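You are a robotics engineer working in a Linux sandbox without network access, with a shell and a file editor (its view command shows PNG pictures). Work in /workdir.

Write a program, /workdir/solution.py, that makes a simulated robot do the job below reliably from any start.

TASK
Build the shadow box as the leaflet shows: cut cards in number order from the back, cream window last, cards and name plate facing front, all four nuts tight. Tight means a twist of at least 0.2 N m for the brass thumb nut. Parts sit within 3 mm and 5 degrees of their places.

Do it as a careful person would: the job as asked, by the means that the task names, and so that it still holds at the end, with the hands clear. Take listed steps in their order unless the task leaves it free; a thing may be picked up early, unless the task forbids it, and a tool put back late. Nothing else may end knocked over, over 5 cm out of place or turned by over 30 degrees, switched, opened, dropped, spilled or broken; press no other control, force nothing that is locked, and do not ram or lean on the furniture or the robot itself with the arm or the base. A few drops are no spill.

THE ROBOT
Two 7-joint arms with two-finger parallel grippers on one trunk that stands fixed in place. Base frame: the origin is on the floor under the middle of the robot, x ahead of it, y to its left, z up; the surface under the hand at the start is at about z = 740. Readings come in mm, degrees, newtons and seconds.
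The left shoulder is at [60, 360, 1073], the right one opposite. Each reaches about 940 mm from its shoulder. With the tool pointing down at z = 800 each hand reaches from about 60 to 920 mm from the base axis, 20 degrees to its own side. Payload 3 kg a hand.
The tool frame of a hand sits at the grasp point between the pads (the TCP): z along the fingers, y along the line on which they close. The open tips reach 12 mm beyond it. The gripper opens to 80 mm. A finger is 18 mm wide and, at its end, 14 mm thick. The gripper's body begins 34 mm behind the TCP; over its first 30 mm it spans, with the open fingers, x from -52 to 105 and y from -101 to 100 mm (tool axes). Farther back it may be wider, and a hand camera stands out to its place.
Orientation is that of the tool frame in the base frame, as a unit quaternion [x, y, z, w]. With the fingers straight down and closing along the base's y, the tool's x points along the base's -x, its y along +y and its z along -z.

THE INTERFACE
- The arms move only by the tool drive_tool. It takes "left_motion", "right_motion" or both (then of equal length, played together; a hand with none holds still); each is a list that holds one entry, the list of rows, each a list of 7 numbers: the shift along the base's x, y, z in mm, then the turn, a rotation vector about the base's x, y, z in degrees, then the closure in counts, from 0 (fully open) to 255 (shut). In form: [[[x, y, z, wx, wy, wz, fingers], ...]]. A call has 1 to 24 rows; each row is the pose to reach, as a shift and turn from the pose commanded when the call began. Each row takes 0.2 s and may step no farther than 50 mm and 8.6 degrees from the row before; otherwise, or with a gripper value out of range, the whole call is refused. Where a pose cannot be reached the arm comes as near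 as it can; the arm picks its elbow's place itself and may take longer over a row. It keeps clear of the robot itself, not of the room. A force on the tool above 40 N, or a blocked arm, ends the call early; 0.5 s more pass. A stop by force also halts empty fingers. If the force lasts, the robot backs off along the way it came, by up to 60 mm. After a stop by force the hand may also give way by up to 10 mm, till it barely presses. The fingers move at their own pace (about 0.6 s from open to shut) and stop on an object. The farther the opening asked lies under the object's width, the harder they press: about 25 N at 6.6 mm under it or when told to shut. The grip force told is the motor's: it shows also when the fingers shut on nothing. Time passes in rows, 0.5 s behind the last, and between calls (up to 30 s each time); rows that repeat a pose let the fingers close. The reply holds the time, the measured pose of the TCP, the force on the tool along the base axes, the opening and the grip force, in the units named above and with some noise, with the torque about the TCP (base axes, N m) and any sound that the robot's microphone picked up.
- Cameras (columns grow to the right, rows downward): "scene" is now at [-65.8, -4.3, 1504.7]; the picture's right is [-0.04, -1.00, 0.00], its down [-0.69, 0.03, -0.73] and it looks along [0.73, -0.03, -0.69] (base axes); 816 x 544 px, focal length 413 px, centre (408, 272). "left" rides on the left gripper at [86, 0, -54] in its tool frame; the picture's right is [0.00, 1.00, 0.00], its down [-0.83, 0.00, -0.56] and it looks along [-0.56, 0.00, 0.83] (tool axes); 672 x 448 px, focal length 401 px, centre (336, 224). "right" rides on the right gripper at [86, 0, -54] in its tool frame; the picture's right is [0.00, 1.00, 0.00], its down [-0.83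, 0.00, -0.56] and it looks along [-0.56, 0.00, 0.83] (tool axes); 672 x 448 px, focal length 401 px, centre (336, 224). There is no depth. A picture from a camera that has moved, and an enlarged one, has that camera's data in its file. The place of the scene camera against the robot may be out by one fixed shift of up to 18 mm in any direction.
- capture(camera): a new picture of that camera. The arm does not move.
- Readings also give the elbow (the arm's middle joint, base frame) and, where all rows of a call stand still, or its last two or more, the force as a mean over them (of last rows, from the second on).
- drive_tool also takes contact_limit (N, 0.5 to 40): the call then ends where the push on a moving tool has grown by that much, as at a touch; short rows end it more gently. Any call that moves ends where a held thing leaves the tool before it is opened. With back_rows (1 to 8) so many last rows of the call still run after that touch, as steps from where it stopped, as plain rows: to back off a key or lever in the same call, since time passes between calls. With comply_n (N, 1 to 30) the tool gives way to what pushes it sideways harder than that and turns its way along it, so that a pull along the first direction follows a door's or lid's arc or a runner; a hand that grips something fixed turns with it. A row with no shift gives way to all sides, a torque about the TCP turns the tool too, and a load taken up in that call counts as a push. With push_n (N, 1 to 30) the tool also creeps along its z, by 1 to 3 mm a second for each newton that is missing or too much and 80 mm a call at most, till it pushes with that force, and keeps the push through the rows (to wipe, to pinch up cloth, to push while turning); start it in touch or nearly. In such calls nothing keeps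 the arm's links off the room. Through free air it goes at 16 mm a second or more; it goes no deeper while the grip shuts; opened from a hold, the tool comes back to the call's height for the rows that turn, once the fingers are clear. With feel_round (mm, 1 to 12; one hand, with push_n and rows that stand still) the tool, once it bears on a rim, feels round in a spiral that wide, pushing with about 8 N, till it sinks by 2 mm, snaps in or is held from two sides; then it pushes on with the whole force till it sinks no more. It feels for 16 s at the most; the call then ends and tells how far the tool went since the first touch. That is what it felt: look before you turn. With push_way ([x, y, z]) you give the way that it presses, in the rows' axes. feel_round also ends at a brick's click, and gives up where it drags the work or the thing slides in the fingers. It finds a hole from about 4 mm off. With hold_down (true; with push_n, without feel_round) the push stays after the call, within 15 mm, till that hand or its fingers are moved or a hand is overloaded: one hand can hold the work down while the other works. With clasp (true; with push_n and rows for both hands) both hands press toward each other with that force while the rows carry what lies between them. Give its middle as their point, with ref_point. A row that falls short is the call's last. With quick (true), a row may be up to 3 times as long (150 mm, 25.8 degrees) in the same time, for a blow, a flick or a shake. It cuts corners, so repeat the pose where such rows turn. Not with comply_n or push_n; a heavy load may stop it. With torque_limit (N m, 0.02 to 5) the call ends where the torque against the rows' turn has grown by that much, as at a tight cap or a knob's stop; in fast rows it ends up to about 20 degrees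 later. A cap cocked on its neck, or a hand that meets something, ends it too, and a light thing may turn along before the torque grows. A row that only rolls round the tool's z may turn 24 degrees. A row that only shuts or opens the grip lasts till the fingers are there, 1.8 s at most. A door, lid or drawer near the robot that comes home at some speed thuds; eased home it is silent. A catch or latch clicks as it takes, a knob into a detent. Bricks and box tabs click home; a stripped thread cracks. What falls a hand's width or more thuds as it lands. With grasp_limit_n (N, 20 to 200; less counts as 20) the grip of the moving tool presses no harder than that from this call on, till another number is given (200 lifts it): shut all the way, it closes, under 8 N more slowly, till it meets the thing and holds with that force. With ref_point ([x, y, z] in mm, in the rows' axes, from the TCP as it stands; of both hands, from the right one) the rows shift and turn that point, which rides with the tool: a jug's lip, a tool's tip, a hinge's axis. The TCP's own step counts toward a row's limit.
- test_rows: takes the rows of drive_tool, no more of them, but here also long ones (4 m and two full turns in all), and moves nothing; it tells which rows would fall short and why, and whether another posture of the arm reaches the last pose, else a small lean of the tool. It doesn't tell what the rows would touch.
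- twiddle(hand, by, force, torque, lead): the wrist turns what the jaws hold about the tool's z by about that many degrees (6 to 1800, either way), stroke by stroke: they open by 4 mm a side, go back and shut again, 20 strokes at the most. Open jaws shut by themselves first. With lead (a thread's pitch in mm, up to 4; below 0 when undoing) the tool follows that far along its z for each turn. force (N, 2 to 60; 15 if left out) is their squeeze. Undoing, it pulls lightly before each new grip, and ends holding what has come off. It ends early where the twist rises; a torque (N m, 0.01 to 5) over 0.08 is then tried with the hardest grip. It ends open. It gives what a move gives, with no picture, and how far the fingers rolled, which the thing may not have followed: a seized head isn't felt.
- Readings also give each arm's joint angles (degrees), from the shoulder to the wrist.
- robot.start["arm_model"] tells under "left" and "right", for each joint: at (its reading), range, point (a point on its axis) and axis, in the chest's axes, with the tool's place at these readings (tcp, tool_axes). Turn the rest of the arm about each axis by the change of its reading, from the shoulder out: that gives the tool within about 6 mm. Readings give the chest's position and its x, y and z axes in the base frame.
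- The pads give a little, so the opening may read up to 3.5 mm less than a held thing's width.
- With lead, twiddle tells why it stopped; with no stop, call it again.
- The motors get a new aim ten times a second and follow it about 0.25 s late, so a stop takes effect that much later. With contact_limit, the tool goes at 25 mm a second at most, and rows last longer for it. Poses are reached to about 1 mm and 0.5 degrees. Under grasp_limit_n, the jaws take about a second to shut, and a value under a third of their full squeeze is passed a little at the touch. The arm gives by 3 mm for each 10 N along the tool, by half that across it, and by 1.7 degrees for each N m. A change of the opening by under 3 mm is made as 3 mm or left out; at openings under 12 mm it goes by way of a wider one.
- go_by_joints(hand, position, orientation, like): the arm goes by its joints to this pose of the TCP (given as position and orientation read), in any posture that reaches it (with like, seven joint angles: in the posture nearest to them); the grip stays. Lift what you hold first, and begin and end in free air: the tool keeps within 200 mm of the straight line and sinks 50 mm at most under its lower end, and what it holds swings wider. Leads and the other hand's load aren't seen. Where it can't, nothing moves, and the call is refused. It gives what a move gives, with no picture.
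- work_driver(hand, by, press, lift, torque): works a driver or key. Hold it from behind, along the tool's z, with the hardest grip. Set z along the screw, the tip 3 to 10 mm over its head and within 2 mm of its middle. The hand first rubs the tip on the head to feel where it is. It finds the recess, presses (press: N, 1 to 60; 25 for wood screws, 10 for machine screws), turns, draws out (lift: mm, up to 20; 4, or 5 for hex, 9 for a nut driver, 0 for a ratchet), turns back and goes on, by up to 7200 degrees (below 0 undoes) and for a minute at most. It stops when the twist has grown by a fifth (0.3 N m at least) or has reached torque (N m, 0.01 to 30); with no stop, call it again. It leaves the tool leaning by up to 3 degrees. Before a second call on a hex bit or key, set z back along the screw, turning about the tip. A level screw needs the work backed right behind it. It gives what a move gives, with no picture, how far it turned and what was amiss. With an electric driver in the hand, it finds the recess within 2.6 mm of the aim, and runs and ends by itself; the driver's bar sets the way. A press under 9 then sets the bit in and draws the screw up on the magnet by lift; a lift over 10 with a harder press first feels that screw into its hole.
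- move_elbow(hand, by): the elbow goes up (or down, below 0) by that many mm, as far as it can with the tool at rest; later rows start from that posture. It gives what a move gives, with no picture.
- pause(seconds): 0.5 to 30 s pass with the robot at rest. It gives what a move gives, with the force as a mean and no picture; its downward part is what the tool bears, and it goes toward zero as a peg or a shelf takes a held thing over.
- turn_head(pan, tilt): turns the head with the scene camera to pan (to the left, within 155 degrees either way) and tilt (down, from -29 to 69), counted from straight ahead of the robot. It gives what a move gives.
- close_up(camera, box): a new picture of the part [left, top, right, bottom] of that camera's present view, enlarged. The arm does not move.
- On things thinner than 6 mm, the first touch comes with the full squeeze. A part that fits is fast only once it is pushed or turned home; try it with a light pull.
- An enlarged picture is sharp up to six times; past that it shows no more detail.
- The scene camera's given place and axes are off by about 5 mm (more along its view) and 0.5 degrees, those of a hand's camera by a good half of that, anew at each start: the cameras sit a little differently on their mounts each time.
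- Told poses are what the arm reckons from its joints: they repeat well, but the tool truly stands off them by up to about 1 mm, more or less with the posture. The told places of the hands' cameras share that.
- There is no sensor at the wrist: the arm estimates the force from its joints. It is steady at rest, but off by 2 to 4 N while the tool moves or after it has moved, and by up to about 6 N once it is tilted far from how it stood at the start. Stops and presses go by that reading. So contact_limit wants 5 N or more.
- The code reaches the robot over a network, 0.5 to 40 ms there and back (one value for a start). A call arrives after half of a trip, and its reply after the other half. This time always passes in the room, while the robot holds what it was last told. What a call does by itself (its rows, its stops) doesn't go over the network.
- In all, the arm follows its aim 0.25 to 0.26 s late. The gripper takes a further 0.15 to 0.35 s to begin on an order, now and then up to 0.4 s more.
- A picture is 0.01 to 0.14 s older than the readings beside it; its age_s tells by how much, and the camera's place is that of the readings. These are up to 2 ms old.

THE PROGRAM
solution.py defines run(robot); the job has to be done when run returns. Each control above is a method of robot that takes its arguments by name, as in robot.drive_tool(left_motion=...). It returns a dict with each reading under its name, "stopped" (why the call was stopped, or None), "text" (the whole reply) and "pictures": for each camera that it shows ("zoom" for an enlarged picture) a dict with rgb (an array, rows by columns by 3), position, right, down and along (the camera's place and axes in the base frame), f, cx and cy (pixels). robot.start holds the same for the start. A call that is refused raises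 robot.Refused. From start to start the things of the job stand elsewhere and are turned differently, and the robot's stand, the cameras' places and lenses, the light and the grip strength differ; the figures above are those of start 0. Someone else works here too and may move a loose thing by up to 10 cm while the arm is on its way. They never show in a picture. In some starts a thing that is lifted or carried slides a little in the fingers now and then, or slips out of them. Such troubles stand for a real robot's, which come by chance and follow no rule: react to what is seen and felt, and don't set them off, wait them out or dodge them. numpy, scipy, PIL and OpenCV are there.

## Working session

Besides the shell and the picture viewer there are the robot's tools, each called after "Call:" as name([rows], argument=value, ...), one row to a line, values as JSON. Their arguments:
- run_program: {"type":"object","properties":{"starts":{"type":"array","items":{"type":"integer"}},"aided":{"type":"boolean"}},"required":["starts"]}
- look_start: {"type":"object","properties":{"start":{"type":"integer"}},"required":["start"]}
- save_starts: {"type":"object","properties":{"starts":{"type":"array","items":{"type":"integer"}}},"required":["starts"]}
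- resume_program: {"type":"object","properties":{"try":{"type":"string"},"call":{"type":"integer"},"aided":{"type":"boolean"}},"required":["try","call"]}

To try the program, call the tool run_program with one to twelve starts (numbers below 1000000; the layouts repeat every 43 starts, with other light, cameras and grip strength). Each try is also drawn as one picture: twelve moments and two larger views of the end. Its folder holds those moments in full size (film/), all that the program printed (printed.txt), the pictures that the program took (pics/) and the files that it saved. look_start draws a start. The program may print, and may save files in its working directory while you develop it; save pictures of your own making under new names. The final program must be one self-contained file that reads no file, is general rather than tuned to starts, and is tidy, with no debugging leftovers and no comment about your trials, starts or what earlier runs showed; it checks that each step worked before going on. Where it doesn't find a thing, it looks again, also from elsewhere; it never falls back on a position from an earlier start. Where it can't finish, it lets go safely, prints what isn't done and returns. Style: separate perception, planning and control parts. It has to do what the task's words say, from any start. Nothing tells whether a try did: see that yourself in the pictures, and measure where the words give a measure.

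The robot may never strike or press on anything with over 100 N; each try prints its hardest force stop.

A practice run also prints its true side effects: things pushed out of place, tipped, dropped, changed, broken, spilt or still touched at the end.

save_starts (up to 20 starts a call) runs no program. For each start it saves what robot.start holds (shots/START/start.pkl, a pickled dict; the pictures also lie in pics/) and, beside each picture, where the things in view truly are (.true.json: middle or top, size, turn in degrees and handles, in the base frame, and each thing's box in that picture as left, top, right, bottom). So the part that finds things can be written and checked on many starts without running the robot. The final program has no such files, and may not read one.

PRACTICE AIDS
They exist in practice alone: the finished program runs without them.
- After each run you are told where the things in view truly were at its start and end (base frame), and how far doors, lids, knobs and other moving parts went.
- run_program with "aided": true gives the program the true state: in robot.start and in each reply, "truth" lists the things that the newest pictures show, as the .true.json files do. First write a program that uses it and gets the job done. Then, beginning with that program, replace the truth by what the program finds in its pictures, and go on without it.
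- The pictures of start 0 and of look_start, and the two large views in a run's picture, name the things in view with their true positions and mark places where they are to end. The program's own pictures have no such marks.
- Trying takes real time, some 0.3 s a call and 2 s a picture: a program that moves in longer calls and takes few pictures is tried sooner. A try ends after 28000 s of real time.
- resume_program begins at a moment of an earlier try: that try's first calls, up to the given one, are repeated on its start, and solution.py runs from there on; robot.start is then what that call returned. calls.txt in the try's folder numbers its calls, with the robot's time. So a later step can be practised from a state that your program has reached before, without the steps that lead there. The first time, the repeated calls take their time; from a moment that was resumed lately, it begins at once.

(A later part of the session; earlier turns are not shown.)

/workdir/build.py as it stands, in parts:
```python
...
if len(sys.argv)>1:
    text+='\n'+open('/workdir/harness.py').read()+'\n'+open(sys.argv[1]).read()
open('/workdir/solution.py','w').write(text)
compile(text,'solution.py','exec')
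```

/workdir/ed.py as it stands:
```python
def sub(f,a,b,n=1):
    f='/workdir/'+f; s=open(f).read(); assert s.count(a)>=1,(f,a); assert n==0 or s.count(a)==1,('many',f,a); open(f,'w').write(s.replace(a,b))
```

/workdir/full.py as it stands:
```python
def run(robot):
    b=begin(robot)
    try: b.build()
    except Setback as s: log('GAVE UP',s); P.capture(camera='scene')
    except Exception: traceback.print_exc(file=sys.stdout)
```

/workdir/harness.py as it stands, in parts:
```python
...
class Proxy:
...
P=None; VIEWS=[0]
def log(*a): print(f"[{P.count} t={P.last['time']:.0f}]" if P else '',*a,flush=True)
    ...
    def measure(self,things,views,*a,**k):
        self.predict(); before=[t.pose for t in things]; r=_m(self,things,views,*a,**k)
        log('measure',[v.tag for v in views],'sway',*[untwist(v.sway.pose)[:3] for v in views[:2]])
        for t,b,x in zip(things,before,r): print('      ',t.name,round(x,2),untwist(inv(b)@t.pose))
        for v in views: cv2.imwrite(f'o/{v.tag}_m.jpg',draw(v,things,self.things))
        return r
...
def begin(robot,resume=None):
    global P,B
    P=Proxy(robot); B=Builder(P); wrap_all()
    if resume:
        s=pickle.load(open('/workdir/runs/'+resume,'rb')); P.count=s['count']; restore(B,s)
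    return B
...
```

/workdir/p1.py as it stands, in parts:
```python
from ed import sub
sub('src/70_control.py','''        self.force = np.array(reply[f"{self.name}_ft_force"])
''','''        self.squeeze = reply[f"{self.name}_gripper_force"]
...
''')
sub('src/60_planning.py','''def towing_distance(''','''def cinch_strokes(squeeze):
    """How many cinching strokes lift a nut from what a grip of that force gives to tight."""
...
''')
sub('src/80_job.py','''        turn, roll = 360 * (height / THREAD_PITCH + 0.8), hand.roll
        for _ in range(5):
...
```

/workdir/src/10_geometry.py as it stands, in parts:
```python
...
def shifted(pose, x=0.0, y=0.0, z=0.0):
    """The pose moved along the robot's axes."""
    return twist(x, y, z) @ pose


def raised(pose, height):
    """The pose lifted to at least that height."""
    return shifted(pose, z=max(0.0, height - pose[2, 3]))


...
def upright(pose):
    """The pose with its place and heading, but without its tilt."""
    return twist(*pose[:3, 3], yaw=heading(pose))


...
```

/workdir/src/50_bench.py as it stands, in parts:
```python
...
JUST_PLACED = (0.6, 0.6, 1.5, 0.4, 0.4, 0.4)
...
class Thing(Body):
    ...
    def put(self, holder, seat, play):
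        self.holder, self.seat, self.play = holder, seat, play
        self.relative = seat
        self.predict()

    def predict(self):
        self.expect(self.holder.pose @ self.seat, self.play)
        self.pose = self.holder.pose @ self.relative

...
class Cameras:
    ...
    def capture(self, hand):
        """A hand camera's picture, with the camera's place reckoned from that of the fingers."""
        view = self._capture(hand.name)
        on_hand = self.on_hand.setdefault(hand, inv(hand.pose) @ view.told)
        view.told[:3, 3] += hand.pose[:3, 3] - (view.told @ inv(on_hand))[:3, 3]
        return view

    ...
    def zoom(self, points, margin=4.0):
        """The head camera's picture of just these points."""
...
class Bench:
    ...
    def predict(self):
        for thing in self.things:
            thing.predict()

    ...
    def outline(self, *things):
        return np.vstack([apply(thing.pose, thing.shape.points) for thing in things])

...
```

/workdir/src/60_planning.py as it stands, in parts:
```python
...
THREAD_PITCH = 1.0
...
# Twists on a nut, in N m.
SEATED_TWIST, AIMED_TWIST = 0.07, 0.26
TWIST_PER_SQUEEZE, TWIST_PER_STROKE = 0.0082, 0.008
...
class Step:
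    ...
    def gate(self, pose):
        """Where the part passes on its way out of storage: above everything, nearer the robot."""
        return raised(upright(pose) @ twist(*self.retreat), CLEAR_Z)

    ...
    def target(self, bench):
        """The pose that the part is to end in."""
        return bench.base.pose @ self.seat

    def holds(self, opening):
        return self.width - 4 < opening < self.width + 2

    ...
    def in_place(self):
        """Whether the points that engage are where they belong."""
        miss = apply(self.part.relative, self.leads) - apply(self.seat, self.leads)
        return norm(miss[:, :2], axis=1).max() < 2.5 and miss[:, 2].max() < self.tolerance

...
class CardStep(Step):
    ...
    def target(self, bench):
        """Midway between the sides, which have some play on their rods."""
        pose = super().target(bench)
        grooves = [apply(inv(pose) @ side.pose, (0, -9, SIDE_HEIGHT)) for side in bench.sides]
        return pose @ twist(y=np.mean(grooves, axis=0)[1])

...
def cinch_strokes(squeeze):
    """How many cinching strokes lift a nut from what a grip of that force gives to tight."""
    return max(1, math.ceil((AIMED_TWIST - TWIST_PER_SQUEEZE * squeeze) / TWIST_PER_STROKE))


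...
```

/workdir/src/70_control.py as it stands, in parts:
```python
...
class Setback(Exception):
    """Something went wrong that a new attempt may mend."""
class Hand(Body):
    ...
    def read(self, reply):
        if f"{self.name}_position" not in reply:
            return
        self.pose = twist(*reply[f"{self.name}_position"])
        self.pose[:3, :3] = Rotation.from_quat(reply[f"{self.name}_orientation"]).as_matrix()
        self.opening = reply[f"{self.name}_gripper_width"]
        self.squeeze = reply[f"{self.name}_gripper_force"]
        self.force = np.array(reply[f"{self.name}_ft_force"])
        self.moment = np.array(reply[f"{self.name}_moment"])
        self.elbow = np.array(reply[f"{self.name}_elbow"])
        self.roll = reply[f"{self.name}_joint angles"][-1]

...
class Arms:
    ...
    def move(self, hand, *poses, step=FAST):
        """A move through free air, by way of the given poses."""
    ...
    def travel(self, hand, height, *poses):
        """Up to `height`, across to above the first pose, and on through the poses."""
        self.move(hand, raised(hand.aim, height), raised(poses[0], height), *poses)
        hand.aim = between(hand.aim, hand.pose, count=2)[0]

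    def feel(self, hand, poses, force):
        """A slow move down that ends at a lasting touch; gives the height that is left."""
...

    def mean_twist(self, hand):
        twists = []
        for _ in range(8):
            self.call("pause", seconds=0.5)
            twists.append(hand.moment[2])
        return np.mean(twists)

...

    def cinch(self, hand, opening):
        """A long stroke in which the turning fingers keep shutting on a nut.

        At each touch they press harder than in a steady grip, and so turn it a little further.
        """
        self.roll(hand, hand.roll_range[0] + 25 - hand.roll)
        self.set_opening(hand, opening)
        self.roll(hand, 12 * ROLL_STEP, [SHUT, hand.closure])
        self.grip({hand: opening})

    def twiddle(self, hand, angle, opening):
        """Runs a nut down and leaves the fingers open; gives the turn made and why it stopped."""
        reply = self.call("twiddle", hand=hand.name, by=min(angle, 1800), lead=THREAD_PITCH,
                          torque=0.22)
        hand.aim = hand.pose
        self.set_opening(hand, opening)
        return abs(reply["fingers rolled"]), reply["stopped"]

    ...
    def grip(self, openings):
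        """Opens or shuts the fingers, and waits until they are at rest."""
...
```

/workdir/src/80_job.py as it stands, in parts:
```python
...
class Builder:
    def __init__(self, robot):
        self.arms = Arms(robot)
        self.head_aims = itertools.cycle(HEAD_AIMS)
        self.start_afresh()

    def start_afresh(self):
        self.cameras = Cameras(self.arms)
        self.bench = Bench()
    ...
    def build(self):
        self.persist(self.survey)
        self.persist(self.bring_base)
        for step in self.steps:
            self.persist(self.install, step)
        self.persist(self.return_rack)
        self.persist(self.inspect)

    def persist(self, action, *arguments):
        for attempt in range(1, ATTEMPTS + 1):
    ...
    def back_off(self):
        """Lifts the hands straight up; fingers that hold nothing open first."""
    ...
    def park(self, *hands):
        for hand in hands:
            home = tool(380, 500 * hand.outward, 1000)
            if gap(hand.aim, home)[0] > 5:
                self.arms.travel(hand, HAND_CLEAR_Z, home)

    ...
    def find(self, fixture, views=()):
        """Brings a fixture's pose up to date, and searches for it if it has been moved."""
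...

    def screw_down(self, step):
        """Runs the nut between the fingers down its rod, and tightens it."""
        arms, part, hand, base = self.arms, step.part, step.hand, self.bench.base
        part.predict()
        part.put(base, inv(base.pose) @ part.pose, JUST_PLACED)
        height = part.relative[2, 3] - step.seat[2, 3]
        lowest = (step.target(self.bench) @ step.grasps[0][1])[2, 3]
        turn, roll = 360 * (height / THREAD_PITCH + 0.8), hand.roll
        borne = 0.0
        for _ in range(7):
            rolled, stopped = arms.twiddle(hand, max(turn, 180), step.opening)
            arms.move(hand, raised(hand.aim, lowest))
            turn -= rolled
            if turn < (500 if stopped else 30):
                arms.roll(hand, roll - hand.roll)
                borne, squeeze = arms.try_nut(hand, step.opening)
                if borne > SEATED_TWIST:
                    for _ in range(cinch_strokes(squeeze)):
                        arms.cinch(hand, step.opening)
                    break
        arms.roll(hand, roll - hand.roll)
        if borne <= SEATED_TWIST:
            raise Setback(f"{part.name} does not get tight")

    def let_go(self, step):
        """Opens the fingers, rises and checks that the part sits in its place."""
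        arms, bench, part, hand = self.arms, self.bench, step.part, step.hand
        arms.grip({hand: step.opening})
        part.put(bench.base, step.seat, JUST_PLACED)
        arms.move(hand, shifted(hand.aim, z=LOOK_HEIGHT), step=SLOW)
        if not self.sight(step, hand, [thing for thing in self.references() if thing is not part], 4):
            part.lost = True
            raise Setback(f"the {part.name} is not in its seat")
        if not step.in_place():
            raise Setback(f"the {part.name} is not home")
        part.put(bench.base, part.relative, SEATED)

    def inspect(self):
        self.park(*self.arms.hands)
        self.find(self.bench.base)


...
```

Call:
resume_program(try="030_start4", call=514)

```text
start 4: the program ran to its end; ended at 1202 s after 257 calls; force stops 0; side effects: none; picture: runs/033_start4/film.png
truly, at the start (base frame, mm): shadow box base middle [611.0, -90.0, 814.0], turned 6.0 degrees; grooved side middle [665.0, 72.0, 808.0], turned 90.0 degrees; grooved side middle [665.0, -469.0, 814.0], turned -90.0 degrees; blue cut card middle [737.0, 187.0, 807.0], turned -90.0 degrees; yellow cut card middle [572.0, 187.0, 807.0], turned -90.0 degrees; purple cut card middle [667.0, 187.0, 807.0], turned -90.0 degrees; teal cut card middle [785.0, 187.0, 807.0], turned -90.0 degrees; beige cut card middle [620.0, 187.0, 807.0], turned -90.0 degrees; brown cut card middle [714.0, 187.0, 807.0], turned -90.0 degrees; red cut card middle [549.0, 187.0, 807.0], turned -90.0 degrees; white cut card middle [643.0, 187.0, 807.0], turned -90.0 degrees; pink cut card middle [761.0, 187.0, 807.0], turned -90.0 degrees; green cut card middle [596.0, 187.0, 808.0], turned -90.0 degrees; cream window card middle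 [690.0, 187.0, 808.0], turned -90.0 degrees; clear top plate middle [713.0, -338.0, 784.0], turned -90.0 degrees; brass name plate middle [560.0, -338.0, 769.0], turned -90.0 degrees
truly, at the end (base frame, mm): shadow box base middle [479.0, -90.0, 814.0], turned -90.0 degrees; grooved side middle [488.0, -6.0, 818.0], turned 90.0 degrees; grooved side middle [487.0, -174.0, 818.0], turned -90.0 degrees; blue cut card middle [542.0, -91.0, 817.0], turned -90.0 degrees; yellow cut card middle [531.0, -91.0, 817.0], turned -90.0 degrees; purple cut card middle [521.0, -91.0, 817.0], turned -90.0 degrees; teal cut card middle [509.0, -91.0, 817.0], turned -90.0 degrees; beige cut card middle [499.0, -91.0, 817.0], turned -90.0 degrees; brown cut card middle [487.0, -91.0, 817.0], turned -90.0 degrees; red cut card middle [476.0, -91.0, 817.0], turned -90.0 degrees; white cut card middle [465.0, -91.0, 817.0], turned -90.0 degrees; pink cut card middle [454.0, -91.0, 817.0], turned -90.0 degrees; green cut card middle [443.0, -91.0, 817.0], turned -90.0 degrees; cream window card middle [432.0, -91.0, 817.0], turned -90.0 degrees; clear top plate middle [488.0, -90.0, 888.0], turned -90.0 degrees; brass name plate middle [403.0, -90.0, 766.0], turned -90.0 degrees
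t64(292.08354272361976), 38) (292.0, None) force [-0.3 -1.1 -0.5] at [549.5  -3.3 892.3] roll -42.8
[568 t=956] grip [(24.8, 19.4)]
[587 t=975] try_nut -0.060 20.1 at [549.7  -3.7 893.2] roll -13.0
[588 t=1008] STOPPED twiddle the twist at the wrist rose to the torque asked for [379.8, 500.2, 1000.2] [549.3, -3.9, 893.2]
[588 t=1008] twiddle ['fingers rolled: 153.0', 'strokes: 5', 'stopped: the twist at the wrist rose to the torque asked for']
[588 t=1008] twiddle (180, 38) (153.0, 'the twist at the wrist rose to the torque asked for') force [-1.   0.7 -1.5] at [549.3  -3.9 893.2] roll -39.1
[592 t=1012] grip [(25.2, 20.0)]
[611 t=1031] try_nut 0.077 19.9 at [549.2  -3.3 893.5] roll -12.6
[615 t=1038] cinch at [549.3  -3.9 893.6] roll 84.4
    nut  1.42 total   1.42 q 0.29 0.99
[619 t=1046] cinch at [549.3  -3.3 893.3] roll 91.8
    nut  0.99 total   2.42 q 0.25 0.97
[623 t=1054] cinch at [549.5  -3.7 893.7] roll 91.8
    nut  0.51 total   2.92 q 0.27 0.99
[627 t=1062] cinch at [549.6  -3.6 893.7] roll 91.9
    nut  0.36 total   3.28 q 0.25 1.00
[631 t=1070] cinch at [549.8  -3.7 893.3] roll 91.9
    nut  1.33 total   4.61 q 0.26 0.97
[635 t=1078] cinch at [549.8  -3.9 893.5] roll 92.3
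    nut  0.09 total   4.70 q 0.25 0.99
[639 t=1086] cinch at [548.9  -3.4 893.2] roll 91.8
    nut  0.40 total   5.10 q 0.26 0.99
[643 t=1094] cinch at [549.5  -3.5 894. ] roll 92.5
    nut  0.35 total   5.46 q 0.28 0.99
[647 t=1102] cinch at [549.1  -3.6 893.8] roll 91.6
    nut  0.10 total   5.56 q 0.27 1.00
[651 t=1110] cinch at [549.3  -3.6 893.9] roll 92.1
    nut  0.11 total   5.67 q 0.27 1.00
[655 t=1118] cinch at [549.4  -3.5 893.5] roll 92.1
    nut  1.60 total   7.27 q 0.28 0.99
[659 t=1126] cinch at [549.6  -3.6 893.4] roll 92.1
    nut  0.22 total   7.49 q 0.28 0.99
[663 t=1134] cinch at [549.3  -3.7 893.6] roll 91.8
    nut  0.35 total   7.83 q 0.28 0.99
[666 t=1138] grip [(25.2, 20.3)]
[685 t=1157] try_nut 0.040 19.9 at [548.9  -3.6 893.2] roll -3.4
[687 t=1159] grip [(24.8, 20.4)]
[706 t=1178] try_nut 0.049 20.0 at [548.9  -3.5 893.3] roll 15.2
[708 t=1180] grip [(25.2, 19.7)]
[727 t=1199] try_nut -0.007 20.1 at [549.2  -3.5 893.6] roll 34.3
[732 t=1202] measure ['0731_scene', '0732_right'] sway [ 0.14 -0.16  0.27] [0.16 0.23 0.34]
       nut 1 0.97 [-0.43  0.15  0.29 -0.05 -0.09  0.  ]
       base 0.93 [-0.83  0.39  0.    0.    0.   -0.23]
       left side 0.93 [ 0.14  0.5  -0.12 -0.   -0.18 -0.24]
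       right side 0.97 [ 0.59 -0.15 -0.12  0.11  0.19 -0.21]
```

```bash
cd /workdir; cut -c1-200 runs/033_start4/printed.txt | head -50
```

```text
[500 t=743] grip [(24.8, 19.7)]
[519 t=762] try_nut 0.019 19.9 at [550.   -4.5 896.6] roll -68.1
[521 t=764] grip [(24.8, 20.0)]
[540 t=783] try_nut 0.007 20.2 at [549.6  -4.6 896.5] roll -49.7
[542 t=785] grip [(24.8, 20.1)]
[561 t=804] try_nut 0.068 19.5 at [550.5  -4.6 896.4] roll -31.2
0.5 [0.2, 0.39, 0.17]
0.5 [0.2, 0.38, 0.17]
0.5 [0.2, 0.39, 0.16]
0.5 [0.2, 0.39, 0.17]
3 [0.21, 0.4, 0.17]
3 [0.19, 0.38, 0.16]
3 [0.21, 0.37, 0.16]
3 [0.2, 0.37, 0.16]
time: 822.4
left_position: [379.8, 500.2, 1000.2]
left_orientation: [0.001, 1.0, 0.001, 0.0]
left_ft_force: [1.9, -0.9, 0.9]
left_mean force: [1.84, -0.9, 0.92]
left_moment: [0.09, 0.22, 0.1]
left_gripper_width: 12.2
left_gripper_force: 0.1
left_joint angles: [-50.9, -33.7, 28.3, 159.1, 19.2, 52.9, -38.6]
left_elbow: [18.2, 246.0, 1376.1]
right_position: [550.5, -4.6, 896.4]
right_orientation: [-0.618, 0.786, -0.002, 0.002]
right_ft_force: [0.2, -0.9, -0.7]
right_mean force: [0.3, -1.02, -0.78]
right_moment: [0.2, 0.37, 0.16]
right_gripper_width: 37.8
right_gripper_force: 0.1
right_joint angles: [14.5, 24.5, 22.3, 114.9, -13.7, 42.8, -31.2]
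right_elbow: [246.0, -280.0, 1328.9]
chest position: [0.0, -0.1, 1072.9]
chest axes: [[1.0, 0.0, 0.0], [0.0, 1.0, 0.0], [0.0, 0.0, 1.0]]
head pan, tilt: [-8.1, 43.0]
[562 t=885] twiddle ['fingers rolled: 1040.0', 'strokes: 7']
[562 t=885] twiddle (np.float64(1332.0835427236198), 38) (1040.0, None) force [-2.  -0.6 -1.8] at [549.8  -3.3 893.2] roll 100.3
[564 t=953] twiddle ['fingers rolled: 292.0', 'strokes: 7']
[564 t=953] twiddle (np.float64(292.08354272361976), 38) (292.0, None) force [-0.3 -1.1 -0.5] at [549.5  -3.3 892.3] roll -42.8
[568 t=956] grip [(24.8, 19.4)]
[587 t=975] try_nut -0.060 20.1 at [549.7  -3.7 893.2] roll -13.0
[588 t=1008] STOPPED twiddle the twist at the wrist rose to the torque asked for [379.8, 500.2, 1000.2] [549.3, -3.9, 893.2]
[588 t=1008] twiddle ['fingers rolled: 153.0', 'strokes: 5', 'stopped: the twist at the wrist rose to the torque asked for']
[588 t=1008] twiddle (180, 38) (153.0, 'the twist at the wrist rose to the torque asked for') force [-1.   0.7 -1.5] at [549.3  -3.9 893.2] roll -39.1
[592 t=1012] grip [(25.2, 20.0)]
[611 t=1031] try_nut 0.077 19.9 at [549.2  -3.3 893.5] roll -12.6
[615 t=1038] cinch at [549.3  -3.9 893.6] roll 84.4
    nut  1.42 total   1.42 q 0.29 0.99
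[619 t=1046] cinch at [549.3  -3.3 893.3] roll 91.8
```

```bash
cd /workdir && cat > p2.py <<'EOF'
from ed import sub
import re
s=open('src/70_control.py').read()
a=s.index('    def mean_twist'); b=s.index('    def cinch')
s=s[:a]+s[b:]
s=s.replace('''        self.moment = np.array(reply[f"{self.name}_moment"])
''','')
s=s.replace('torque=0.22','torque=SEATED_TWIST')
open('src/70_control.py','w').write(s)
sub('src/60_planning.py','SEATED_TWIST, AIMED_TWIST = 0.07, 0.26','SEATED_TWIST, AIMED_TWIST = 0.13, 0.26')
sub('src/60_planning.py','return max(1, math.ceil((AIMED','return max(2, math.ceil((AIMED')
s=open('src/80_job.py').read()
a=s.index('    def screw_down'); b=s.index('    def let_go')
s=s[:a]+'''    def screw_down(self, step):
        """Runs the nut between the fingers down its rod until it bites, and tightens it."""
        arms, part, hand, base = self.arms, step.part, step.hand, self.bench.base
        arms.grip({hand: 0})
        if not step.holds(hand.opening):
            raise Setback(f"the fingers missed the {part.name}")
        part.predict()
        part.put(base, inv(base.pose) @ part.pose, JUST_PLACED)
        strokes, roll = cinch_strokes(hand.squeeze), hand.roll
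        lowest = (step.target(self.bench) @ step.grasps[0][1])[2, 3]
        turn = 360 * (part.relative[2, 3] - step.seat[2, 3]) / THREAD_PITCH
        seated = False
        for _ in range(8):
            rolled, stopped = arms.twiddle(hand, max(turn, 0) + 400, step.opening)
            arms.move(hand, raised(hand.aim, lowest))
            turn -= rolled
            seated = stopped and turn < 360
            if seated or turn < -1000:
                break
        for _ in range(strokes if seated else 0):
            arms.cinch(hand, step.opening)
        arms.roll(hand, roll - hand.roll)
        if not seated:
            raise Setback(f"the {part.name} does not get tight")

'''+s[b:]
a=s.index('    def inspect')
s=s[:a]+'''    # ---- The end -------------------------------------------------------------------

    def inspect(self):
        """Takes the hands away and checks the parts that show in the finished box."""
        bench = self.bench
        self.park(*self.arms.hands)
        self.find(bench.base)
        outer = bench.sides + [bench.name_plate, bench.top_plate] + bench.nuts
        view = self.cameras.zoom(bench.outline(bench.base, *outer))
        bench.measure([bench.base] + outer, [view])
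        for step in self.steps:
            if step.part in outer and not step.in_place():
                raise Setback(f"the {step.part.name} is not in its place")

    def give_up(self):
        """Sets what is held down where it was kept, and takes the hands away."""
        arms = self.arms
        self.back_off()
        for step in self.steps:
            part, hand = step.part, step.hand
            if part.holder is hand:
                holder, seat, _ = part.store
                place = upright(holder.pose @ seat)
                poses = [pose @ inv(part.relative) for pose in (step.gate(place),
                                                                shifted(place, z=24), place)]
                arms.travel(hand, 0, *poses[:2])
                arms.feel(hand, poses[2:], 6)
                arms.grip({hand: step.opening})
                part.put(*part.store)
        self.back_off()
        self.park(*arms.hands)


def run(robot):
    builder = Builder(robot)
    try:
        builder.build()
        print("The shadow box is built.")
    except Setback as setback:
        print(f"Stopped: {setback}. Not done: {', '.join(builder.to_do)}.")
        try:
            builder.give_up()
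        except Setback as trouble:
            print(f"The hands could not be taken away: {trouble}.")
'''
s=s.replace('''        self.persist(self.survey)
        self.persist(self.bring_base)
        for step in self.steps:
            self.persist(self.install, step)
        self.persist(self.return_rack)
        self.persist(self.inspect)
''','''        self.persist(self.survey)
        self.persist(self.bring_base)
        for step in self.steps:
            self.persist(self.install, step)
            self.to_do.pop(0)
        self.persist(self.return_rack)
        self.persist(self.inspect)
''')
s=s.replace('''        self.start_afresh()

    def start_afresh''','''        self.start_afresh()
        self.to_do = [step.part.name for step in self.steps] + ["clearing up and the last check"]

    def start_afresh''')
open('src/80_job.py','w').write(s)
s=open('harness.py').read()
s=re.sub(r"    logged\(Arms,'try_nut'.*\n","",s)
open('harness.py','w').write(s)
open('full.py','w').write('''QUICK=False
def run(robot):
    b=begin(robot)
    try: b.build(); log('BUILT')
    except Setback as s:
        log('GAVE UP',s); P.capture(camera='scene')
        try: b.give_up()
        except Exception: traceback.print_exc(file=sys.stdout)
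    except Exception: traceback.print_exc(file=sys.stdout)
''')
open('quick.py','w').write(open('full.py').read().replace('QUICK=False','''open('/workdir/harness.py').read()
def quick_screw(self,step):
    self.arms.twiddle(step.hand,150,step.opening); step.tolerance=7.0
    step.part.predict(); step.seat=shifted(step.seat,z=5.3)
Builder.screw_down=quick_screw'''))
EOF
python3 p2.py && python3 build.py full.py
```

```text
(no output)
```

Call:
run_program(starts=[18,24])

```text
start 18: the program ran to its end; ended at 1707 s after 718 calls; force stops 5, the hardest at 40 N; side effects: none; picture: runs/034_start18/film.png
truly, at the start (base frame, mm): shadow box base middle [747.0, 12.0, 814.0], turned -162.0 degrees; grooved side middle [815.0, 172.0, 808.0], turned 90.0 degrees; grooved side middle [815.0, -369.0, 814.0], turned -90.0 degrees; blue cut card middle [887.0, 287.0, 807.0], turned -90.0 degrees; yellow cut card middle [722.0, 287.0, 807.0], turned -90.0 degrees; purple cut card middle [817.0, 287.0, 807.0], turned -90.0 degrees; teal cut card middle [935.0, 287.0, 807.0], turned -90.0 degrees; beige cut card middle [770.0, 287.0, 807.0], turned -90.0 degrees; brown cut card middle [864.0, 287.0, 807.0], turned -90.0 degrees; red cut card middle [699.0, 287.0, 807.0], turned -90.0 degrees; white cut card middle [793.0, 287.0, 807.0], turned -90.0 degrees; pink cut card middle [911.0, 287.0, 807.0], turned -90.0 degrees; green cut card middle [746.0, 287.0, 808.0], turned -90.0 degrees; cream window card middle [840.0, 287.0, 808.0], turned -90.0 degrees; clear top plate middle [863.0, -238.0, 784.0], turned -90.0 degrees; brass name plate middle [710.0, -238.0, 769.0], turned -90.0 degrees
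truly, at the end (base frame, mm): shadow box base middle [495.0, 8.0, 814.0], turned -91.0 degrees; grooved side middle [505.0, 92.0, 818.0], turned 89.0 degrees; grooved side middle [502.0, -76.0, 818.0], turned -91.0 degrees; blue cut card middle [559.0, 7.0, 817.0], turned -91.0 degrees; yellow cut card middle [548.0, 8.0, 817.0], turned -91.0 degrees; purple cut card middle [536.0, 7.0, 817.0], turned -91.0 degrees; teal cut card middle [525.0, 7.0, 817.0], turned -91.0 degrees; beige cut card middle [514.0, 8.0, 817.0], turned -91.0 degrees; brown cut card middle [504.0, 8.0, 817.0], turned -91.0 degrees; red cut card middle [492.0, 8.0, 817.0], turned -91.0 degrees; white cut card middle [481.0, 8.0, 817.0], turned -91.0 degrees; pink cut card middle [470.0, 8.0, 817.0], turned -91.0 degrees; green cut card middle [459.0, 8.0, 817.0], turned -91.0 degrees; cream window card middle [448.0, 8.0, 817.0], turned -91.0 degrees; clear top plate middle [504.0, 7.0, 888.0], turned -91.0 degrees; brass name plate middle [420.0, 9.0, 766.0], turned -91.0 degrees
TOPPED drive_tool stopped in row 4 (left hand): the force on the tool passed its limit at 40 N (the readings are from after the  [579.8, 263.6, 758.9] [379.6, -500.4, 1000.5]
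[672 t=1654] track rack (9, 3) ['0672_scene'] 0.98 [724.68 280.73  -1.73] moved [ 2.42 -0.53 -0.01] 0.1s
Trying again: the rack is not back in its place.
[672 t=1654] SETBACK the rack is not back in its place
[676 t=1656] track rack (9, 3) ['0676_scene'] 0.97 [724.21 280.79  -1.72] moved [-0.48  0.05  0.01] 0.1s
[678 t=1659] track rack () ['0678_left'] 0.96 [723.46 281.1   -1.75] moved [-0.76  0.28 -0.02] 0.1s
[680 t=1663] feel limit 10 left 0.2 force [-1.6  1.9  2.5] at [575.5 262.9 759.2]
[681 t=1664] STOPPED drive_tool stopped in row 4 (left hand): the force on the tool passed its limit at 40 N (the readings are from after the  [583.6, 262.4, 758.8] [379.6, -500.3, 1000.5]
[685 t=1670] track rack (9, 3) ['0685_scene'] 0.98 [727.86 280.45  -1.76] moved [ 1.77  0.41 -0.04] 0.1s
Trying again: the rack is not back in its place.
[685 t=1670] SETBACK the rack is not back in its place
[689 t=1672] track rack (9, 3) ['0689_scene'] 0.98 [727.6  280.66  -1.76] moved [-0.28  0.2  -0.  ] 0.1s
[691 t=1675] track rack () ['0691_left'] 0.99 [726.84 280.95  -1.79] moved [-0.76  0.27 -0.02] 0.1s
[693 t=1679] feel limit 10 left 0.3 force [-2.   1.4  1.8] at [578.8 263.9 759.3]
[694 t=1680] STOPPED drive_tool stopped in row 4 (left hand): the force on the tool passed its limit at 40 N (the readings are from after the  [587.1, 262.9, 760.4] [379.5, -500.3, 1000.5]
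[698 t=1687] track rack (9, 3) ['0698_scene'] 0.98 [730.78 280.28  -1.81] moved [ 1.17 -0.35 -0.09] 0.1s
Trying again: the rack is not back in its place.
[698 t=1687] SETBACK the rack is not back in its place
[702 t=1688] track rack (9, 3) ['0702_scene'] 0.97 [730.73 280.44  -1.79] moved [-0.06  0.16  0.02] 0.1s
[704 t=1691] track rack () ['0704_left'] 0.99 [729.61 280.75  -1.83] moved [-1.13  0.27 -0.04] 0.1s
[706 t=1696] feel limit 10 left 0.2 force [-0.9 -0.1  1.7] at [581.6 263.3 759.2]
[707 t=1697] STOPPED drive_tool stopped in row 4 (left hand): the force on the tool passed its limit at 40 N (the readings are from after the  [590.5, 263.5, 759.5] [379.6, -500.1, 1000.6]
[711 t=1703] track rack (9, 3) ['0711_scene'] 0.98 [734.5  280.06  -1.89] moved [ 1.55 -0.8  -0.06] 0.1s
[711 t=1703] GAVE UP the rack is not back in its place
[712 t=1703] SETBACK the rack is not back in its place
[715 t=1705] SETBACK the rack is not back in its place

start 24: the program ran to its end; ended at 1368 s after 551 calls; force stops 1, the hardest at 80 N; side effects: none; picture: runs/034_start24/film.png
truly, at the start (base frame, mm): shadow box base middle [652.0, -35.0, 814.0], turned 88.0 degrees; grooved side middle [715.0, 122.0, 808.0], turned 90.0 degrees; grooved side middle [715.0, -419.0, 814.0], turned -90.0 degrees; blue cut card middle [787.0, 237.0, 807.0], turned -90.0 degrees; yellow cut card middle [622.0, 237.0, 807.0], turned -90.0 degrees; purple cut card middle [717.0, 237.0, 807.0], turned -90.0 degrees; teal cut card middle [835.0, 237.0, 807.0], turned -90.0 degrees; beige cut card middle [670.0, 237.0, 807.0], turned -90.0 degrees; brown cut card middle [764.0, 237.0, 807.0], turned -90.0 degrees; red cut card middle [599.0, 237.0, 807.0], turned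 -90.0 degrees; white cut card middle [693.0, 237.0, 807.0], turned -90.0 degrees; pink cut card middle [811.0, 237.0, 807.0], turned -90.0 degrees; green cut card middle [646.0, 237.0, 808.0], turned -90.0 degrees; cream window card middle [740.0, 237.0, 808.0], turned -90.0 degrees; clear top plate middle [763.0, -288.0, 784.0], turned -90.0 degrees; brass name plate middle [610.0, -288.0, 769.0], turned -90.0 degrees
truly, at the end (base frame, mm): shadow box base middle [522.0, -39.0, 814.0], turned -90.0 degrees; grooved side middle [531.0, 45.0, 818.0], turned 90.0 degrees; grooved side middle [530.0, -123.0, 818.0], turned -90.0 degrees; blue cut card middle [585.0, -41.0, 817.0], turned -91.0 degrees; yellow cut card middle [574.0, -41.0, 817.0], turned -91.0 degrees; purple cut card middle [563.0, -40.0, 817.0], turned -91.0 degrees; teal cut card middle [553.0, -40.0, 817.0], turned -90.0 degrees; beige cut card middle [542.0, -40.0, 817.0], turned -90.0 degrees; brown cut card middle [530.0, -40.0, 817.0], turned -91.0 degrees; red cut card middle [519.0, -40.0, 817.0], turned -91.0 degrees; white cut card middle [508.0, -40.0, 817.0], turned -91.0 degrees; pink cut card middle [497.0, -40.0, 817.0], turned -90.0 degrees; green cut card middle [486.0, -39.0, 817.0], turned -90.0 degrees; cream window card middle [475.0, -40.0, 817.0], turned -90.0 degrees; clear top plate middle [531.0, -39.0, 888.0], turned -90.0 degrees; brass name plate middle [446.0, -38.0, 766.0], turned -90.0 degrees
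o far: 1, the hardest at 80 N', 'fingers rolled: 900.0', 'strokes: 6']
[530 t=1316] twiddle (np.float64(1539.4666860545385), 38) (900.0, None) force [ 1.2 -2.2 -0.7] at [ 468.6 -124.   895.2] roll 100.8
[532 t=1342] STOPPED twiddle the twist at the wrist rose to the torque asked for [380.0, 500.2, 999.4] [468.1, -124.9, 895.5]
[532 t=1342] twiddle ['stops so far: 1, the hardest at 80 N', 'fingers rolled: 135.0', 'strokes: 3', 'stopped: the twist at the wrist rose to the torque asked for']
[532 t=1342] twiddle (np.float64(639.4666860545385), 38) (135.0, 'the twist at the wrist rose to the torque asked for') force [ 1.2 -1.5 -1.7] at [ 468.1 -124.9  895.5] roll 41.6
[537 t=1350] cinch at [ 468.1 -124.8  895.3] roll 86.3
[541 t=1358] cinch at [ 467.8 -124.8  895.6] roll 92.0
[547 t=1363] measure ['0546_scene', '0547_right'] sway [-0.19  0.22  0.27] [-0.29  0.4   0.22]
       nut 4 0.44 [ 0.94  0.84  0.    0.    0.   -1.17]
       base 0.61 [ 2.7  -0.45  0.    0.    0.   -1.17]
       left side 0.97 [-0.92  0.57 -0.35  0.03  0.01  0.97]
       right side 0.76 [ 1.24  0.16  0.03 -0.02 -0.35 -0.49]
[547 t=1363] track base () ['0546_scene', '0547_right'] 0.7 [530.47 -37.64  -0.64] moved [-5.36  0.22 -0.08] 0.4s
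[547 t=1363] measure ['0546_scene', '0547_right'] sway [-0.03  0.12  0.15] [0.23 0.18 0.76]
       nut 4 0.96 [ 0.18 -0.46 -0.13  0.11  0.06  0.  ]
       base 0.98 [-0.29 -0.36  0.    0.    0.    0.11]
       left side 0.94 [ 4.26 -0.33  0.07 -0.01 -0.25 -1.9 ]
       right side 0.96 [-2.07  0.56 -0.21 -0.02  0.26 -0.55]
[547 t=1363] MARK install18
[547 t=1363] ===== return_rack
[548 t=1363] track rack (9, 3) ['0548_scene'] 0.94 [717.56 236.44  -0.05] moved [-0.12 -0.45 -0.01] 0.1s
[548 t=1363] MARK return_rack
[548 t=1363] ===== inspect
[550 t=1368] track base (9, 3) ['0550_scene'] 0.79 [530.79 -38.57  -0.6 ] moved [ 0.61 -0.57 -0.07] 0.3s
[551 t=1368] measure ['0551_scene'] sway [-0.02  0.17 -0.65]
       base 0.92 [-0.59  0.12  0.    0.    0.    0.11]
       left side 0.92 [-0.33 -0.44  0.02  0.03  0.19  0.67]
       right side 0.93 [ 0.52 -0.22  0.1   0.08 -0.03  0.16]
       name plate 1.0 [-0.54  0.42  0.   -0.07 -0.02  0.25]
       top plate 0.89 [ 1.13  0.26 -1.16 -0.07 -0.18 -0.06]
       nut 1 0.91 [-0.32  0.3  -0.06  0.02 -0.06  0.  ]
       nut 2 0.94 [ 0.31 -0.63  0.25 -0.03  0.01 -0.  ]
       nut 3 0.44 [-0.75 -0.02  0.    0.   -0.    0.11]
       nut 4 0.91 [-0.23  0.   -0.09 -0.02 -0.01  0.  ]
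[551 t=1368] MARK inspect
[551 t=1368] BUILT
```

```bash
cd /workdir; grep -n -E "SETBACK|STOPPED|=====|twiddle \(|feel_round|search" runs/034_start24/printed.txt | cut -c1-230
```

```text
1:[0 t=0] ===== survey
54:[28 t=50] search_nut nut 1 0.90 [-104.14   66.13   18.31    0.04    0.15   -0.  ]
55:[28 t=50] search_nut nut 2 0.89 [-104.15   20.18   18.3     0.01    0.11   -0.  ]
56:[28 t=50] search_nut nut 3 0.86 [-104.13  -25.85   18.29    0.02    0.09   -0.  ]
57:[28 t=50] search_nut nut 4 0.87 [-123.16  -78.74   18.32    0.05    0.18    0.05]
59:[28 t=50] ===== bring_base
68:[53 t=118] ===== install0 left side
79:[70 t=141] STOPPED drive_tool stopped in row 4 (left hand): the force on the tool changed by as much as was asked; the commanded pose now li [538.9, 43.3, 981.0] [379.7, -499.7, 1000.3]
85:[76 t=150] ===== install1 right side
103:[99 t=180] ===== install2 blue card 1
125:[121 t=210] ===== install3 yellow card 2
147:[142 t=237] ===== install4 purple card 3
169:[163 t=264] ===== install5 teal card 4
190:[184 t=293] ===== install6 beige card 5
212:[205 t=320] ===== install7 brown card 6
233:[226 t=348] ===== install8 red card 7
253:[247 t=374] ===== install9 white card 8
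273:[268 t=402] ===== install10 pink card 9
293:[289 t=430] ===== install11 green card 10
313:[310 t=457] ===== install12 cream window
333:[331 t=485] ===== install13 name plate
345:[346 t=506] STOPPED drive_tool stopped in row 1 (right hand): the force on the tool passed its limit at 80 N (the readings are from after the [380.0, 500.3, 999.5] [440.8, -42.6, 786.9]
347:[346 t=506] SETBACK stopped in row 1 (right hand): the force on the tool passed its limit at 80 N (the readings are from after the stop); the commanded pose is now the measured one
362:[360 t=519] ===== install14 top plate
382:[381 t=542] ===== install15 nut 1
395:[397 t=562] STOPPED drive_tool stopped in row 2 (right hand): the force on the tool changed by as much as was asked; the commanded pose now l [379.9, 500.4, 999.4] [600.8, 47.9, 902.9]
396:[398 t=563] STOPPED drive_tool stopped in row 2 (right hand): the force on the tool changed by as much as was asked; the commanded pose now l [380.0, 500.4, 999.4] [600.7, 47.5, 902.6]
399:[398 t=563] SETBACK the nut 1 does not go in
407:[407 t=570] STOPPED drive_tool stopped in row 2 (right hand): the force on the tool changed by as much as was asked; the commanded pose now l [379.9, 500.4, 999.4] [599.6, 47.7, 899.8]
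408:[408 t=570] STOPPED drive_tool stopped in row 1 (right hand): the force on the tool changed by as much as was asked; the commanded pose now l [379.9, 500.3, 999.4] [599.6, 47.7, 899.8]
412:[411 t=636] twiddle (np.float64(2758.361107142032), 38) (1080.0, None) force [-0.9 -2.6 -1. ] at [599.   48.1 899.1] roll 94.0
414:[413 t=699] twiddle (np.float64(1678.3611071420319), 38) (900.0, None) force [ 2.5 -1.4 -0.7] at [598.5  48.6 896.9] roll 95.2
415:[415 t=734] STOPPED twiddle the twist at the wrist rose to the torque asked for [379.9, 500.4, 999.4] [599.0, 48.7, 896.4]
417:[415 t=734] twiddle (np.float64(778.3611071420319), 38) (181.0, 'the twist at the wrist rose to the torque asked for') force [ 0.9 -0.9  1.2] at [599.   48.7 896.4] roll -74.8
426:[430 t=754] ===== install16 nut 2
439:[446 t=772] STOPPED drive_tool stopped in row 2 (right hand): the force on the tool changed by as much as was asked; the commanded pose now l [379.9, 500.3, 999.4] [599.9, -126.0, 899.2]
440:[447 t=773] STOPPED drive_tool stopped in row 1 (right hand): the force on the tool changed by as much as was asked; the commanded pose now l [379.9, 500.3, 999.4] [599.9, -126.0, 899.1]
444:[450 t=844] twiddle (np.float64(2640.8953629214966), 38) (1100.0, None) force [ 1.8 -0.3 -1. ] at [ 597.9 -126.6  897.7] roll 96.1
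446:[452 t=911] twiddle (np.float64(1540.8953629214966), 38) (900.0, None) force [ 2.  -2.  -0.4] at [ 597.5 -126.5  896.5] roll 95.8
447:[454 t=938] STOPPED twiddle the twist at the wrist rose to the torque asked for [379.9, 500.3, 999.4] [597.7, -126.8, 896.6]
449:[454 t=938] twiddle (np.float64(640.8953629214966), 38) (157.0, 'the twist at the wrist rose to the torque asked for') force [ 2.6 -1.  -1.6] at [ 597.7 -126.8  896.6] roll 55.6
458:[469 t=960] ===== install17 nut 3
471:[485 t=978] STOPPED drive_tool stopped in row 2 (right hand): the force on the tool changed by as much as was asked; the commanded pose now l [379.9, 500.3, 999.4] [475.0, 48.5, 899.3]
472:[486 t=979] STOPPED drive_tool stopped in row 1 (right hand): the force on the tool changed by as much as was asked; the commanded pose now l [379.9, 500.3, 999.4] [475.0, 48.5, 899.3]
476:[489 t=1047] twiddle (np.float64(2613.807273454081), 38) (1080.0, None) force [ 2.7 -1.1 -2. ] at [473.2  48.8 899. ] roll 96.6
478:[491 t=1114] twiddle (np.float64(1533.807273454081), 38) (900.0, None) force [ 0.5 -1.7  0.1] at [470.6  48.  899.2] roll 97.5
479:[493 t=1148] STOPPED twiddle the twist at the wrist rose to the torque asked for [379.9, 500.3, 999.4] [469.8, 48.1, 898.5]
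481:[493 t=1148] twiddle (np.float64(633.807273454081), 38) (184.0, 'the twist at the wrist rose to the torque asked for') force [ 3.4 -0.4 -0.2] at [469.8  48.1 898.5] roll -55.6
490:[508 t=1168] ===== install18 nut 4
503:[524 t=1188] STOPPED drive_tool stopped in row 2 (right hand): the force on the tool changed by as much as was asked; the commanded pose now l [380.0, 500.2, 999.4] [471.7, -125.6, 898.5]
504:[525 t=1189] STOPPED drive_tool stopped in row 1 (right hand): the force on the tool changed by as much as was asked; the commanded pose now l [380.0, 500.1, 999.4] [471.7, -125.6, 898.5]
508:[528 t=1254] twiddle (np.float64(2639.4666860545385), 38) (1100.0, None) force [ 3.3 -2.5 -1. ] at [ 470.5 -124.9  896.4] roll 99.7
510:[530 t=1316] twiddle (np.float64(1539.4666860545385), 38) (900.0, None) force [ 1.2 -2.2 -0.7] at [ 468.6 -124.   895.2] roll 100.8
511:[532 t=1342] STOPPED twiddle the twist at the wrist rose to the torque asked for [380.0, 500.2, 999.4] [468.1, -124.9, 895.5]
513:[532 t=1342] twiddle (np.float64(639.4666860545385), 38) (135.0, 'the twist at the wrist rose to the torque asked for') force [ 1.2 -1.5 -1.7] at [ 468.1 -124.9  895.5] roll 41.6
528:[547 t=1363] ===== return_rack
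531:[548 t=1363] ===== inspect
```

```bash
cd /workdir && grep -n -E "SETBACK|STOPPED|=====|twiddle \(|feel_round|search" runs/034_start18/printed.txt | cut -c1-230
```

```text
1:[0 t=0] ===== survey
54:[28 t=51] search_nut nut 1 0.83 [-104.1    65.9    18.22    0.04    0.22    0.  ]
55:[28 t=51] search_nut nut 2 0.82 [-104.07   19.91   18.3    -0.01    0.12    0.  ]
56:[28 t=51] search_nut nut 3 0.81 [-104.05  -26.11   18.36    0.      0.09    0.  ]
57:[28 t=51] search_nut nut 4 0.74 [-103.81  -72.16   18.29   -0.      0.05    0.  ]
59:[28 t=51] ===== bring_base
68:[52 t=103] ===== install0 left side
84:[75 t=135] ===== install1 right side
96:[92 t=159] STOPPED drive_tool stopped in row 3 (right hand): the force on the tool changed by as much as was asked; the commanded pose now l [379.8, 500.0, 999.9] [503.7, -73.8, 983.1]
97:[93 t=160] STOPPED drive_tool stopped in row 3 (right hand): the force on the tool changed by as much as was asked; the commanded pose now l [379.8, 500.0, 999.9] [503.6, -72.7, 982.8]
99:[94 t=174] feel_round force [ 0.  -1.5 -1.6] at [506.  -73.9 902.6]
106:[100 t=180] ===== install2 blue card 1
131:[131 t=233] ===== install3 yellow card 2
153:[152 t=262] ===== install4 purple card 3
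175:[173 t=290] ===== install5 teal card 4
180:[183 t=313] SETBACK the teal card 4 is out of reach
183:[188 t=320] SETBACK the rack has moved
188:[200 t=337] SETBACK the teal card 4 is out of reach
191:[205 t=343] SETBACK the rack has moved
212:[230 t=379] ===== install6 beige card 5
234:[251 t=407] ===== install7 brown card 6
255:[272 t=437] ===== install8 red card 7
275:[293 t=464] ===== install9 white card 8
295:[314 t=492] ===== install10 pink card 9
315:[335 t=522] ===== install11 green card 10
335:[356 t=550] ===== install12 cream window
355:[377 t=579] ===== install13 name plate
375:[399 t=610] ===== install14 top plate
395:[420 t=636] ===== install15 nut 1
408:[436 t=656] STOPPED drive_tool stopped in row 2 (right hand): the force on the tool changed by as much as was asked; the commanded pose now l [380.0, 500.1, 999.8] [565.4, 96.4, 899.6]
409:[437 t=658] STOPPED drive_tool stopped in row 1 (right hand): the force on the tool changed by as much as was asked; the commanded pose now l [380.0, 500.1, 999.8] [565.4, 96.4, 899.6]
413:[440 t=725] twiddle (np.float64(2503.146054364497), 38) (1070.0, None) force [ 0.6 -1.4  0. ] at [565.1  97.2 894.9] roll 116.8
415:[442 t=790] twiddle (np.float64(1433.146054364497), 38) (900.0, None) force [ 1.3 -1.8  1.2] at [565.   97.4 891.7] roll 119.2
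416:[444 t=825] STOPPED twiddle the twist at the wrist rose to the torque asked for [380.0, 500.1, 999.8] [565.2, 97.7, 893.1]
418:[444 t=825] twiddle (np.float64(533.1460543644971), 38) (184.0, 'the twist at the wrist rose to the torque asked for') force [ 1.1 -1.6 -0.1] at [565.2  97.7 893.1] roll -31.9
431:[475 t=877] ===== install16 nut 2
444:[491 t=896] STOPPED drive_tool stopped in row 2 (right hand): the force on the tool changed by as much as was asked; the commanded pose now l [379.7, 500.1, 999.9] [566.6, -77.5, 900.1]
445:[492 t=897] STOPPED drive_tool stopped in row 1 (right hand): the force on the tool changed by as much as was asked; the commanded pose now l [379.7, 500.1, 999.9] [566.6, -77.5, 900.1]
449:[495 t=962] twiddle (np.float64(2581.0012193559533), 38) (1060.0, None) force [ 1.9 -0.8  0.5] at [565.8 -76.7 895.8] roll 98.6
451:[497 t=1030] twiddle (np.float64(1521.0012193559533), 38) (900.0, None) force [ 2.5 -0.7 -0.4] at [565.9 -77.1 892.3] roll 98.8
452:[499 t=1065] STOPPED twiddle the twist at the wrist rose to the torque asked for [379.7, 500.1, 999.9] [566.1, -77.3, 893.7]
454:[499 t=1065] twiddle (np.float64(621.0012193559533), 38) (209.0, 'the twist at the wrist rose to the torque asked for') force [ 1.5 -0.6  0.5] at [566.1 -77.3 893.7] roll -97.1
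468:[534 t=1124] ===== install17 nut 3
481:[550 t=1144] STOPPED drive_tool stopped in row 2 (right hand): the force on the tool changed by as much as was asked; the commanded pose now l [379.7, 500.1, 999.9] [443.4, 96.9, 899.7]
482:[551 t=1145] STOPPED drive_tool stopped in row 1 (right hand): the force on the tool changed by as much as was asked; the commanded pose now l [379.7, 500.1, 999.9] [443.4, 96.9, 899.7]
486:[554 t=1215] twiddle (np.float64(2469.6438788953856), 38) (1040.0, None) force [ 1.5 -0.9  0.1] at [443.7  97.4 895.6] roll 102.1
488:[556 t=1280] twiddle (np.float64(1429.6438788953856), 38) (900.0, None) force [ 1.7 -0.6  0. ] at [442.6  98.1 892.5] roll 103.9
489:[558 t=1317] STOPPED twiddle the twist at the wrist rose to the torque asked for [379.7, 500.1, 999.9] [442.9, 97.5, 892.2]
491:[558 t=1317] twiddle (np.float64(529.6438788953856), 38) (222.0, 'the twist at the wrist rose to the torque asked for') force [ 2.7 -0.9  0.3] at [442.9  97.5 892.2] roll -57.3
505:[593 t=1378] ===== install18 nut 4
518:[609 t=1399] STOPPED drive_tool stopped in row 2 (right hand): the force on the tool changed by as much as was asked; the commanded pose now l [379.8, 499.9, 999.9] [440.5, -77.2, 899.6]
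522:[613 t=1466] twiddle (np.float64(2447.2711311674448), 38) (1050.0, None) force [ 1.3 -1.8  0. ] at [440.  -76.1 897.3] roll 100.3
524:[615 t=1532] twiddle (np.float64(1397.2711311674448), 38) (900.0, None) force [ 2.4 -1.5  0.2] at [440.1 -76.7 895.1] roll 101.1
525:[617 t=1567] STOPPED twiddle the twist at the wrist rose to the torque asked for [379.8, 499.9, 999.9] [440.2, -76.7, 893.8]
527:[617 t=1567] twiddle (np.float64(497.27113116744476), 38) (209.0, 'the twist at the wrist rose to the torque asked for') force [ 2.2 -1.3  1.4] at [440.2 -76.7 893.8] roll -85.1
540:[648 t=1619] ===== return_rack
544:[655 t=1631] STOPPED drive_tool stopped in row 3 (left hand): the force on the tool passed its limit at 40 N (the readings are from after the  [575.4, 263.2, 759.6] [379.8, -500.3, 1000.4]
547:[659 t=1638] SETBACK the rack is not back in its place
551:[668 t=1648] STOPPED drive_tool stopped in row 4 (left hand): the force on the tool passed its limit at 40 N (the readings are from after the  [579.8, 263.6, 758.9] [379.6, -500.4, 1000.5]
554:[672 t=1654] SETBACK the rack is not back in its place
558:[681 t=1664] STOPPED drive_tool stopped in row 4 (left hand): the force on the tool passed its limit at 40 N (the readings are from after the  [583.6, 262.4, 758.8] [379.6, -500.3, 1000.5]
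561:[685 t=1670] SETBACK the rack is not back in its place
565:[694 t=1680] STOPPED drive_tool stopped in row 4 (left hand): the force on the tool passed its limit at 40 N (the readings are from after the  [587.1, 262.9, 760.4] [379.5, -500.3, 1000.5]
568:[698 t=1687] SETBACK the rack is not back in its place
572:[707 t=1697] STOPPED drive_tool stopped in row 4 (left hand): the force on the tool passed its limit at 40 N (the readings are from after the  [590.5, 263.5, 759.5] [379.6, -500.1, 1000.6]
575:[712 t=1703] SETBACK the rack is not back in its place
576:[715 t=1705] SETBACK the rack is not back in its place
```

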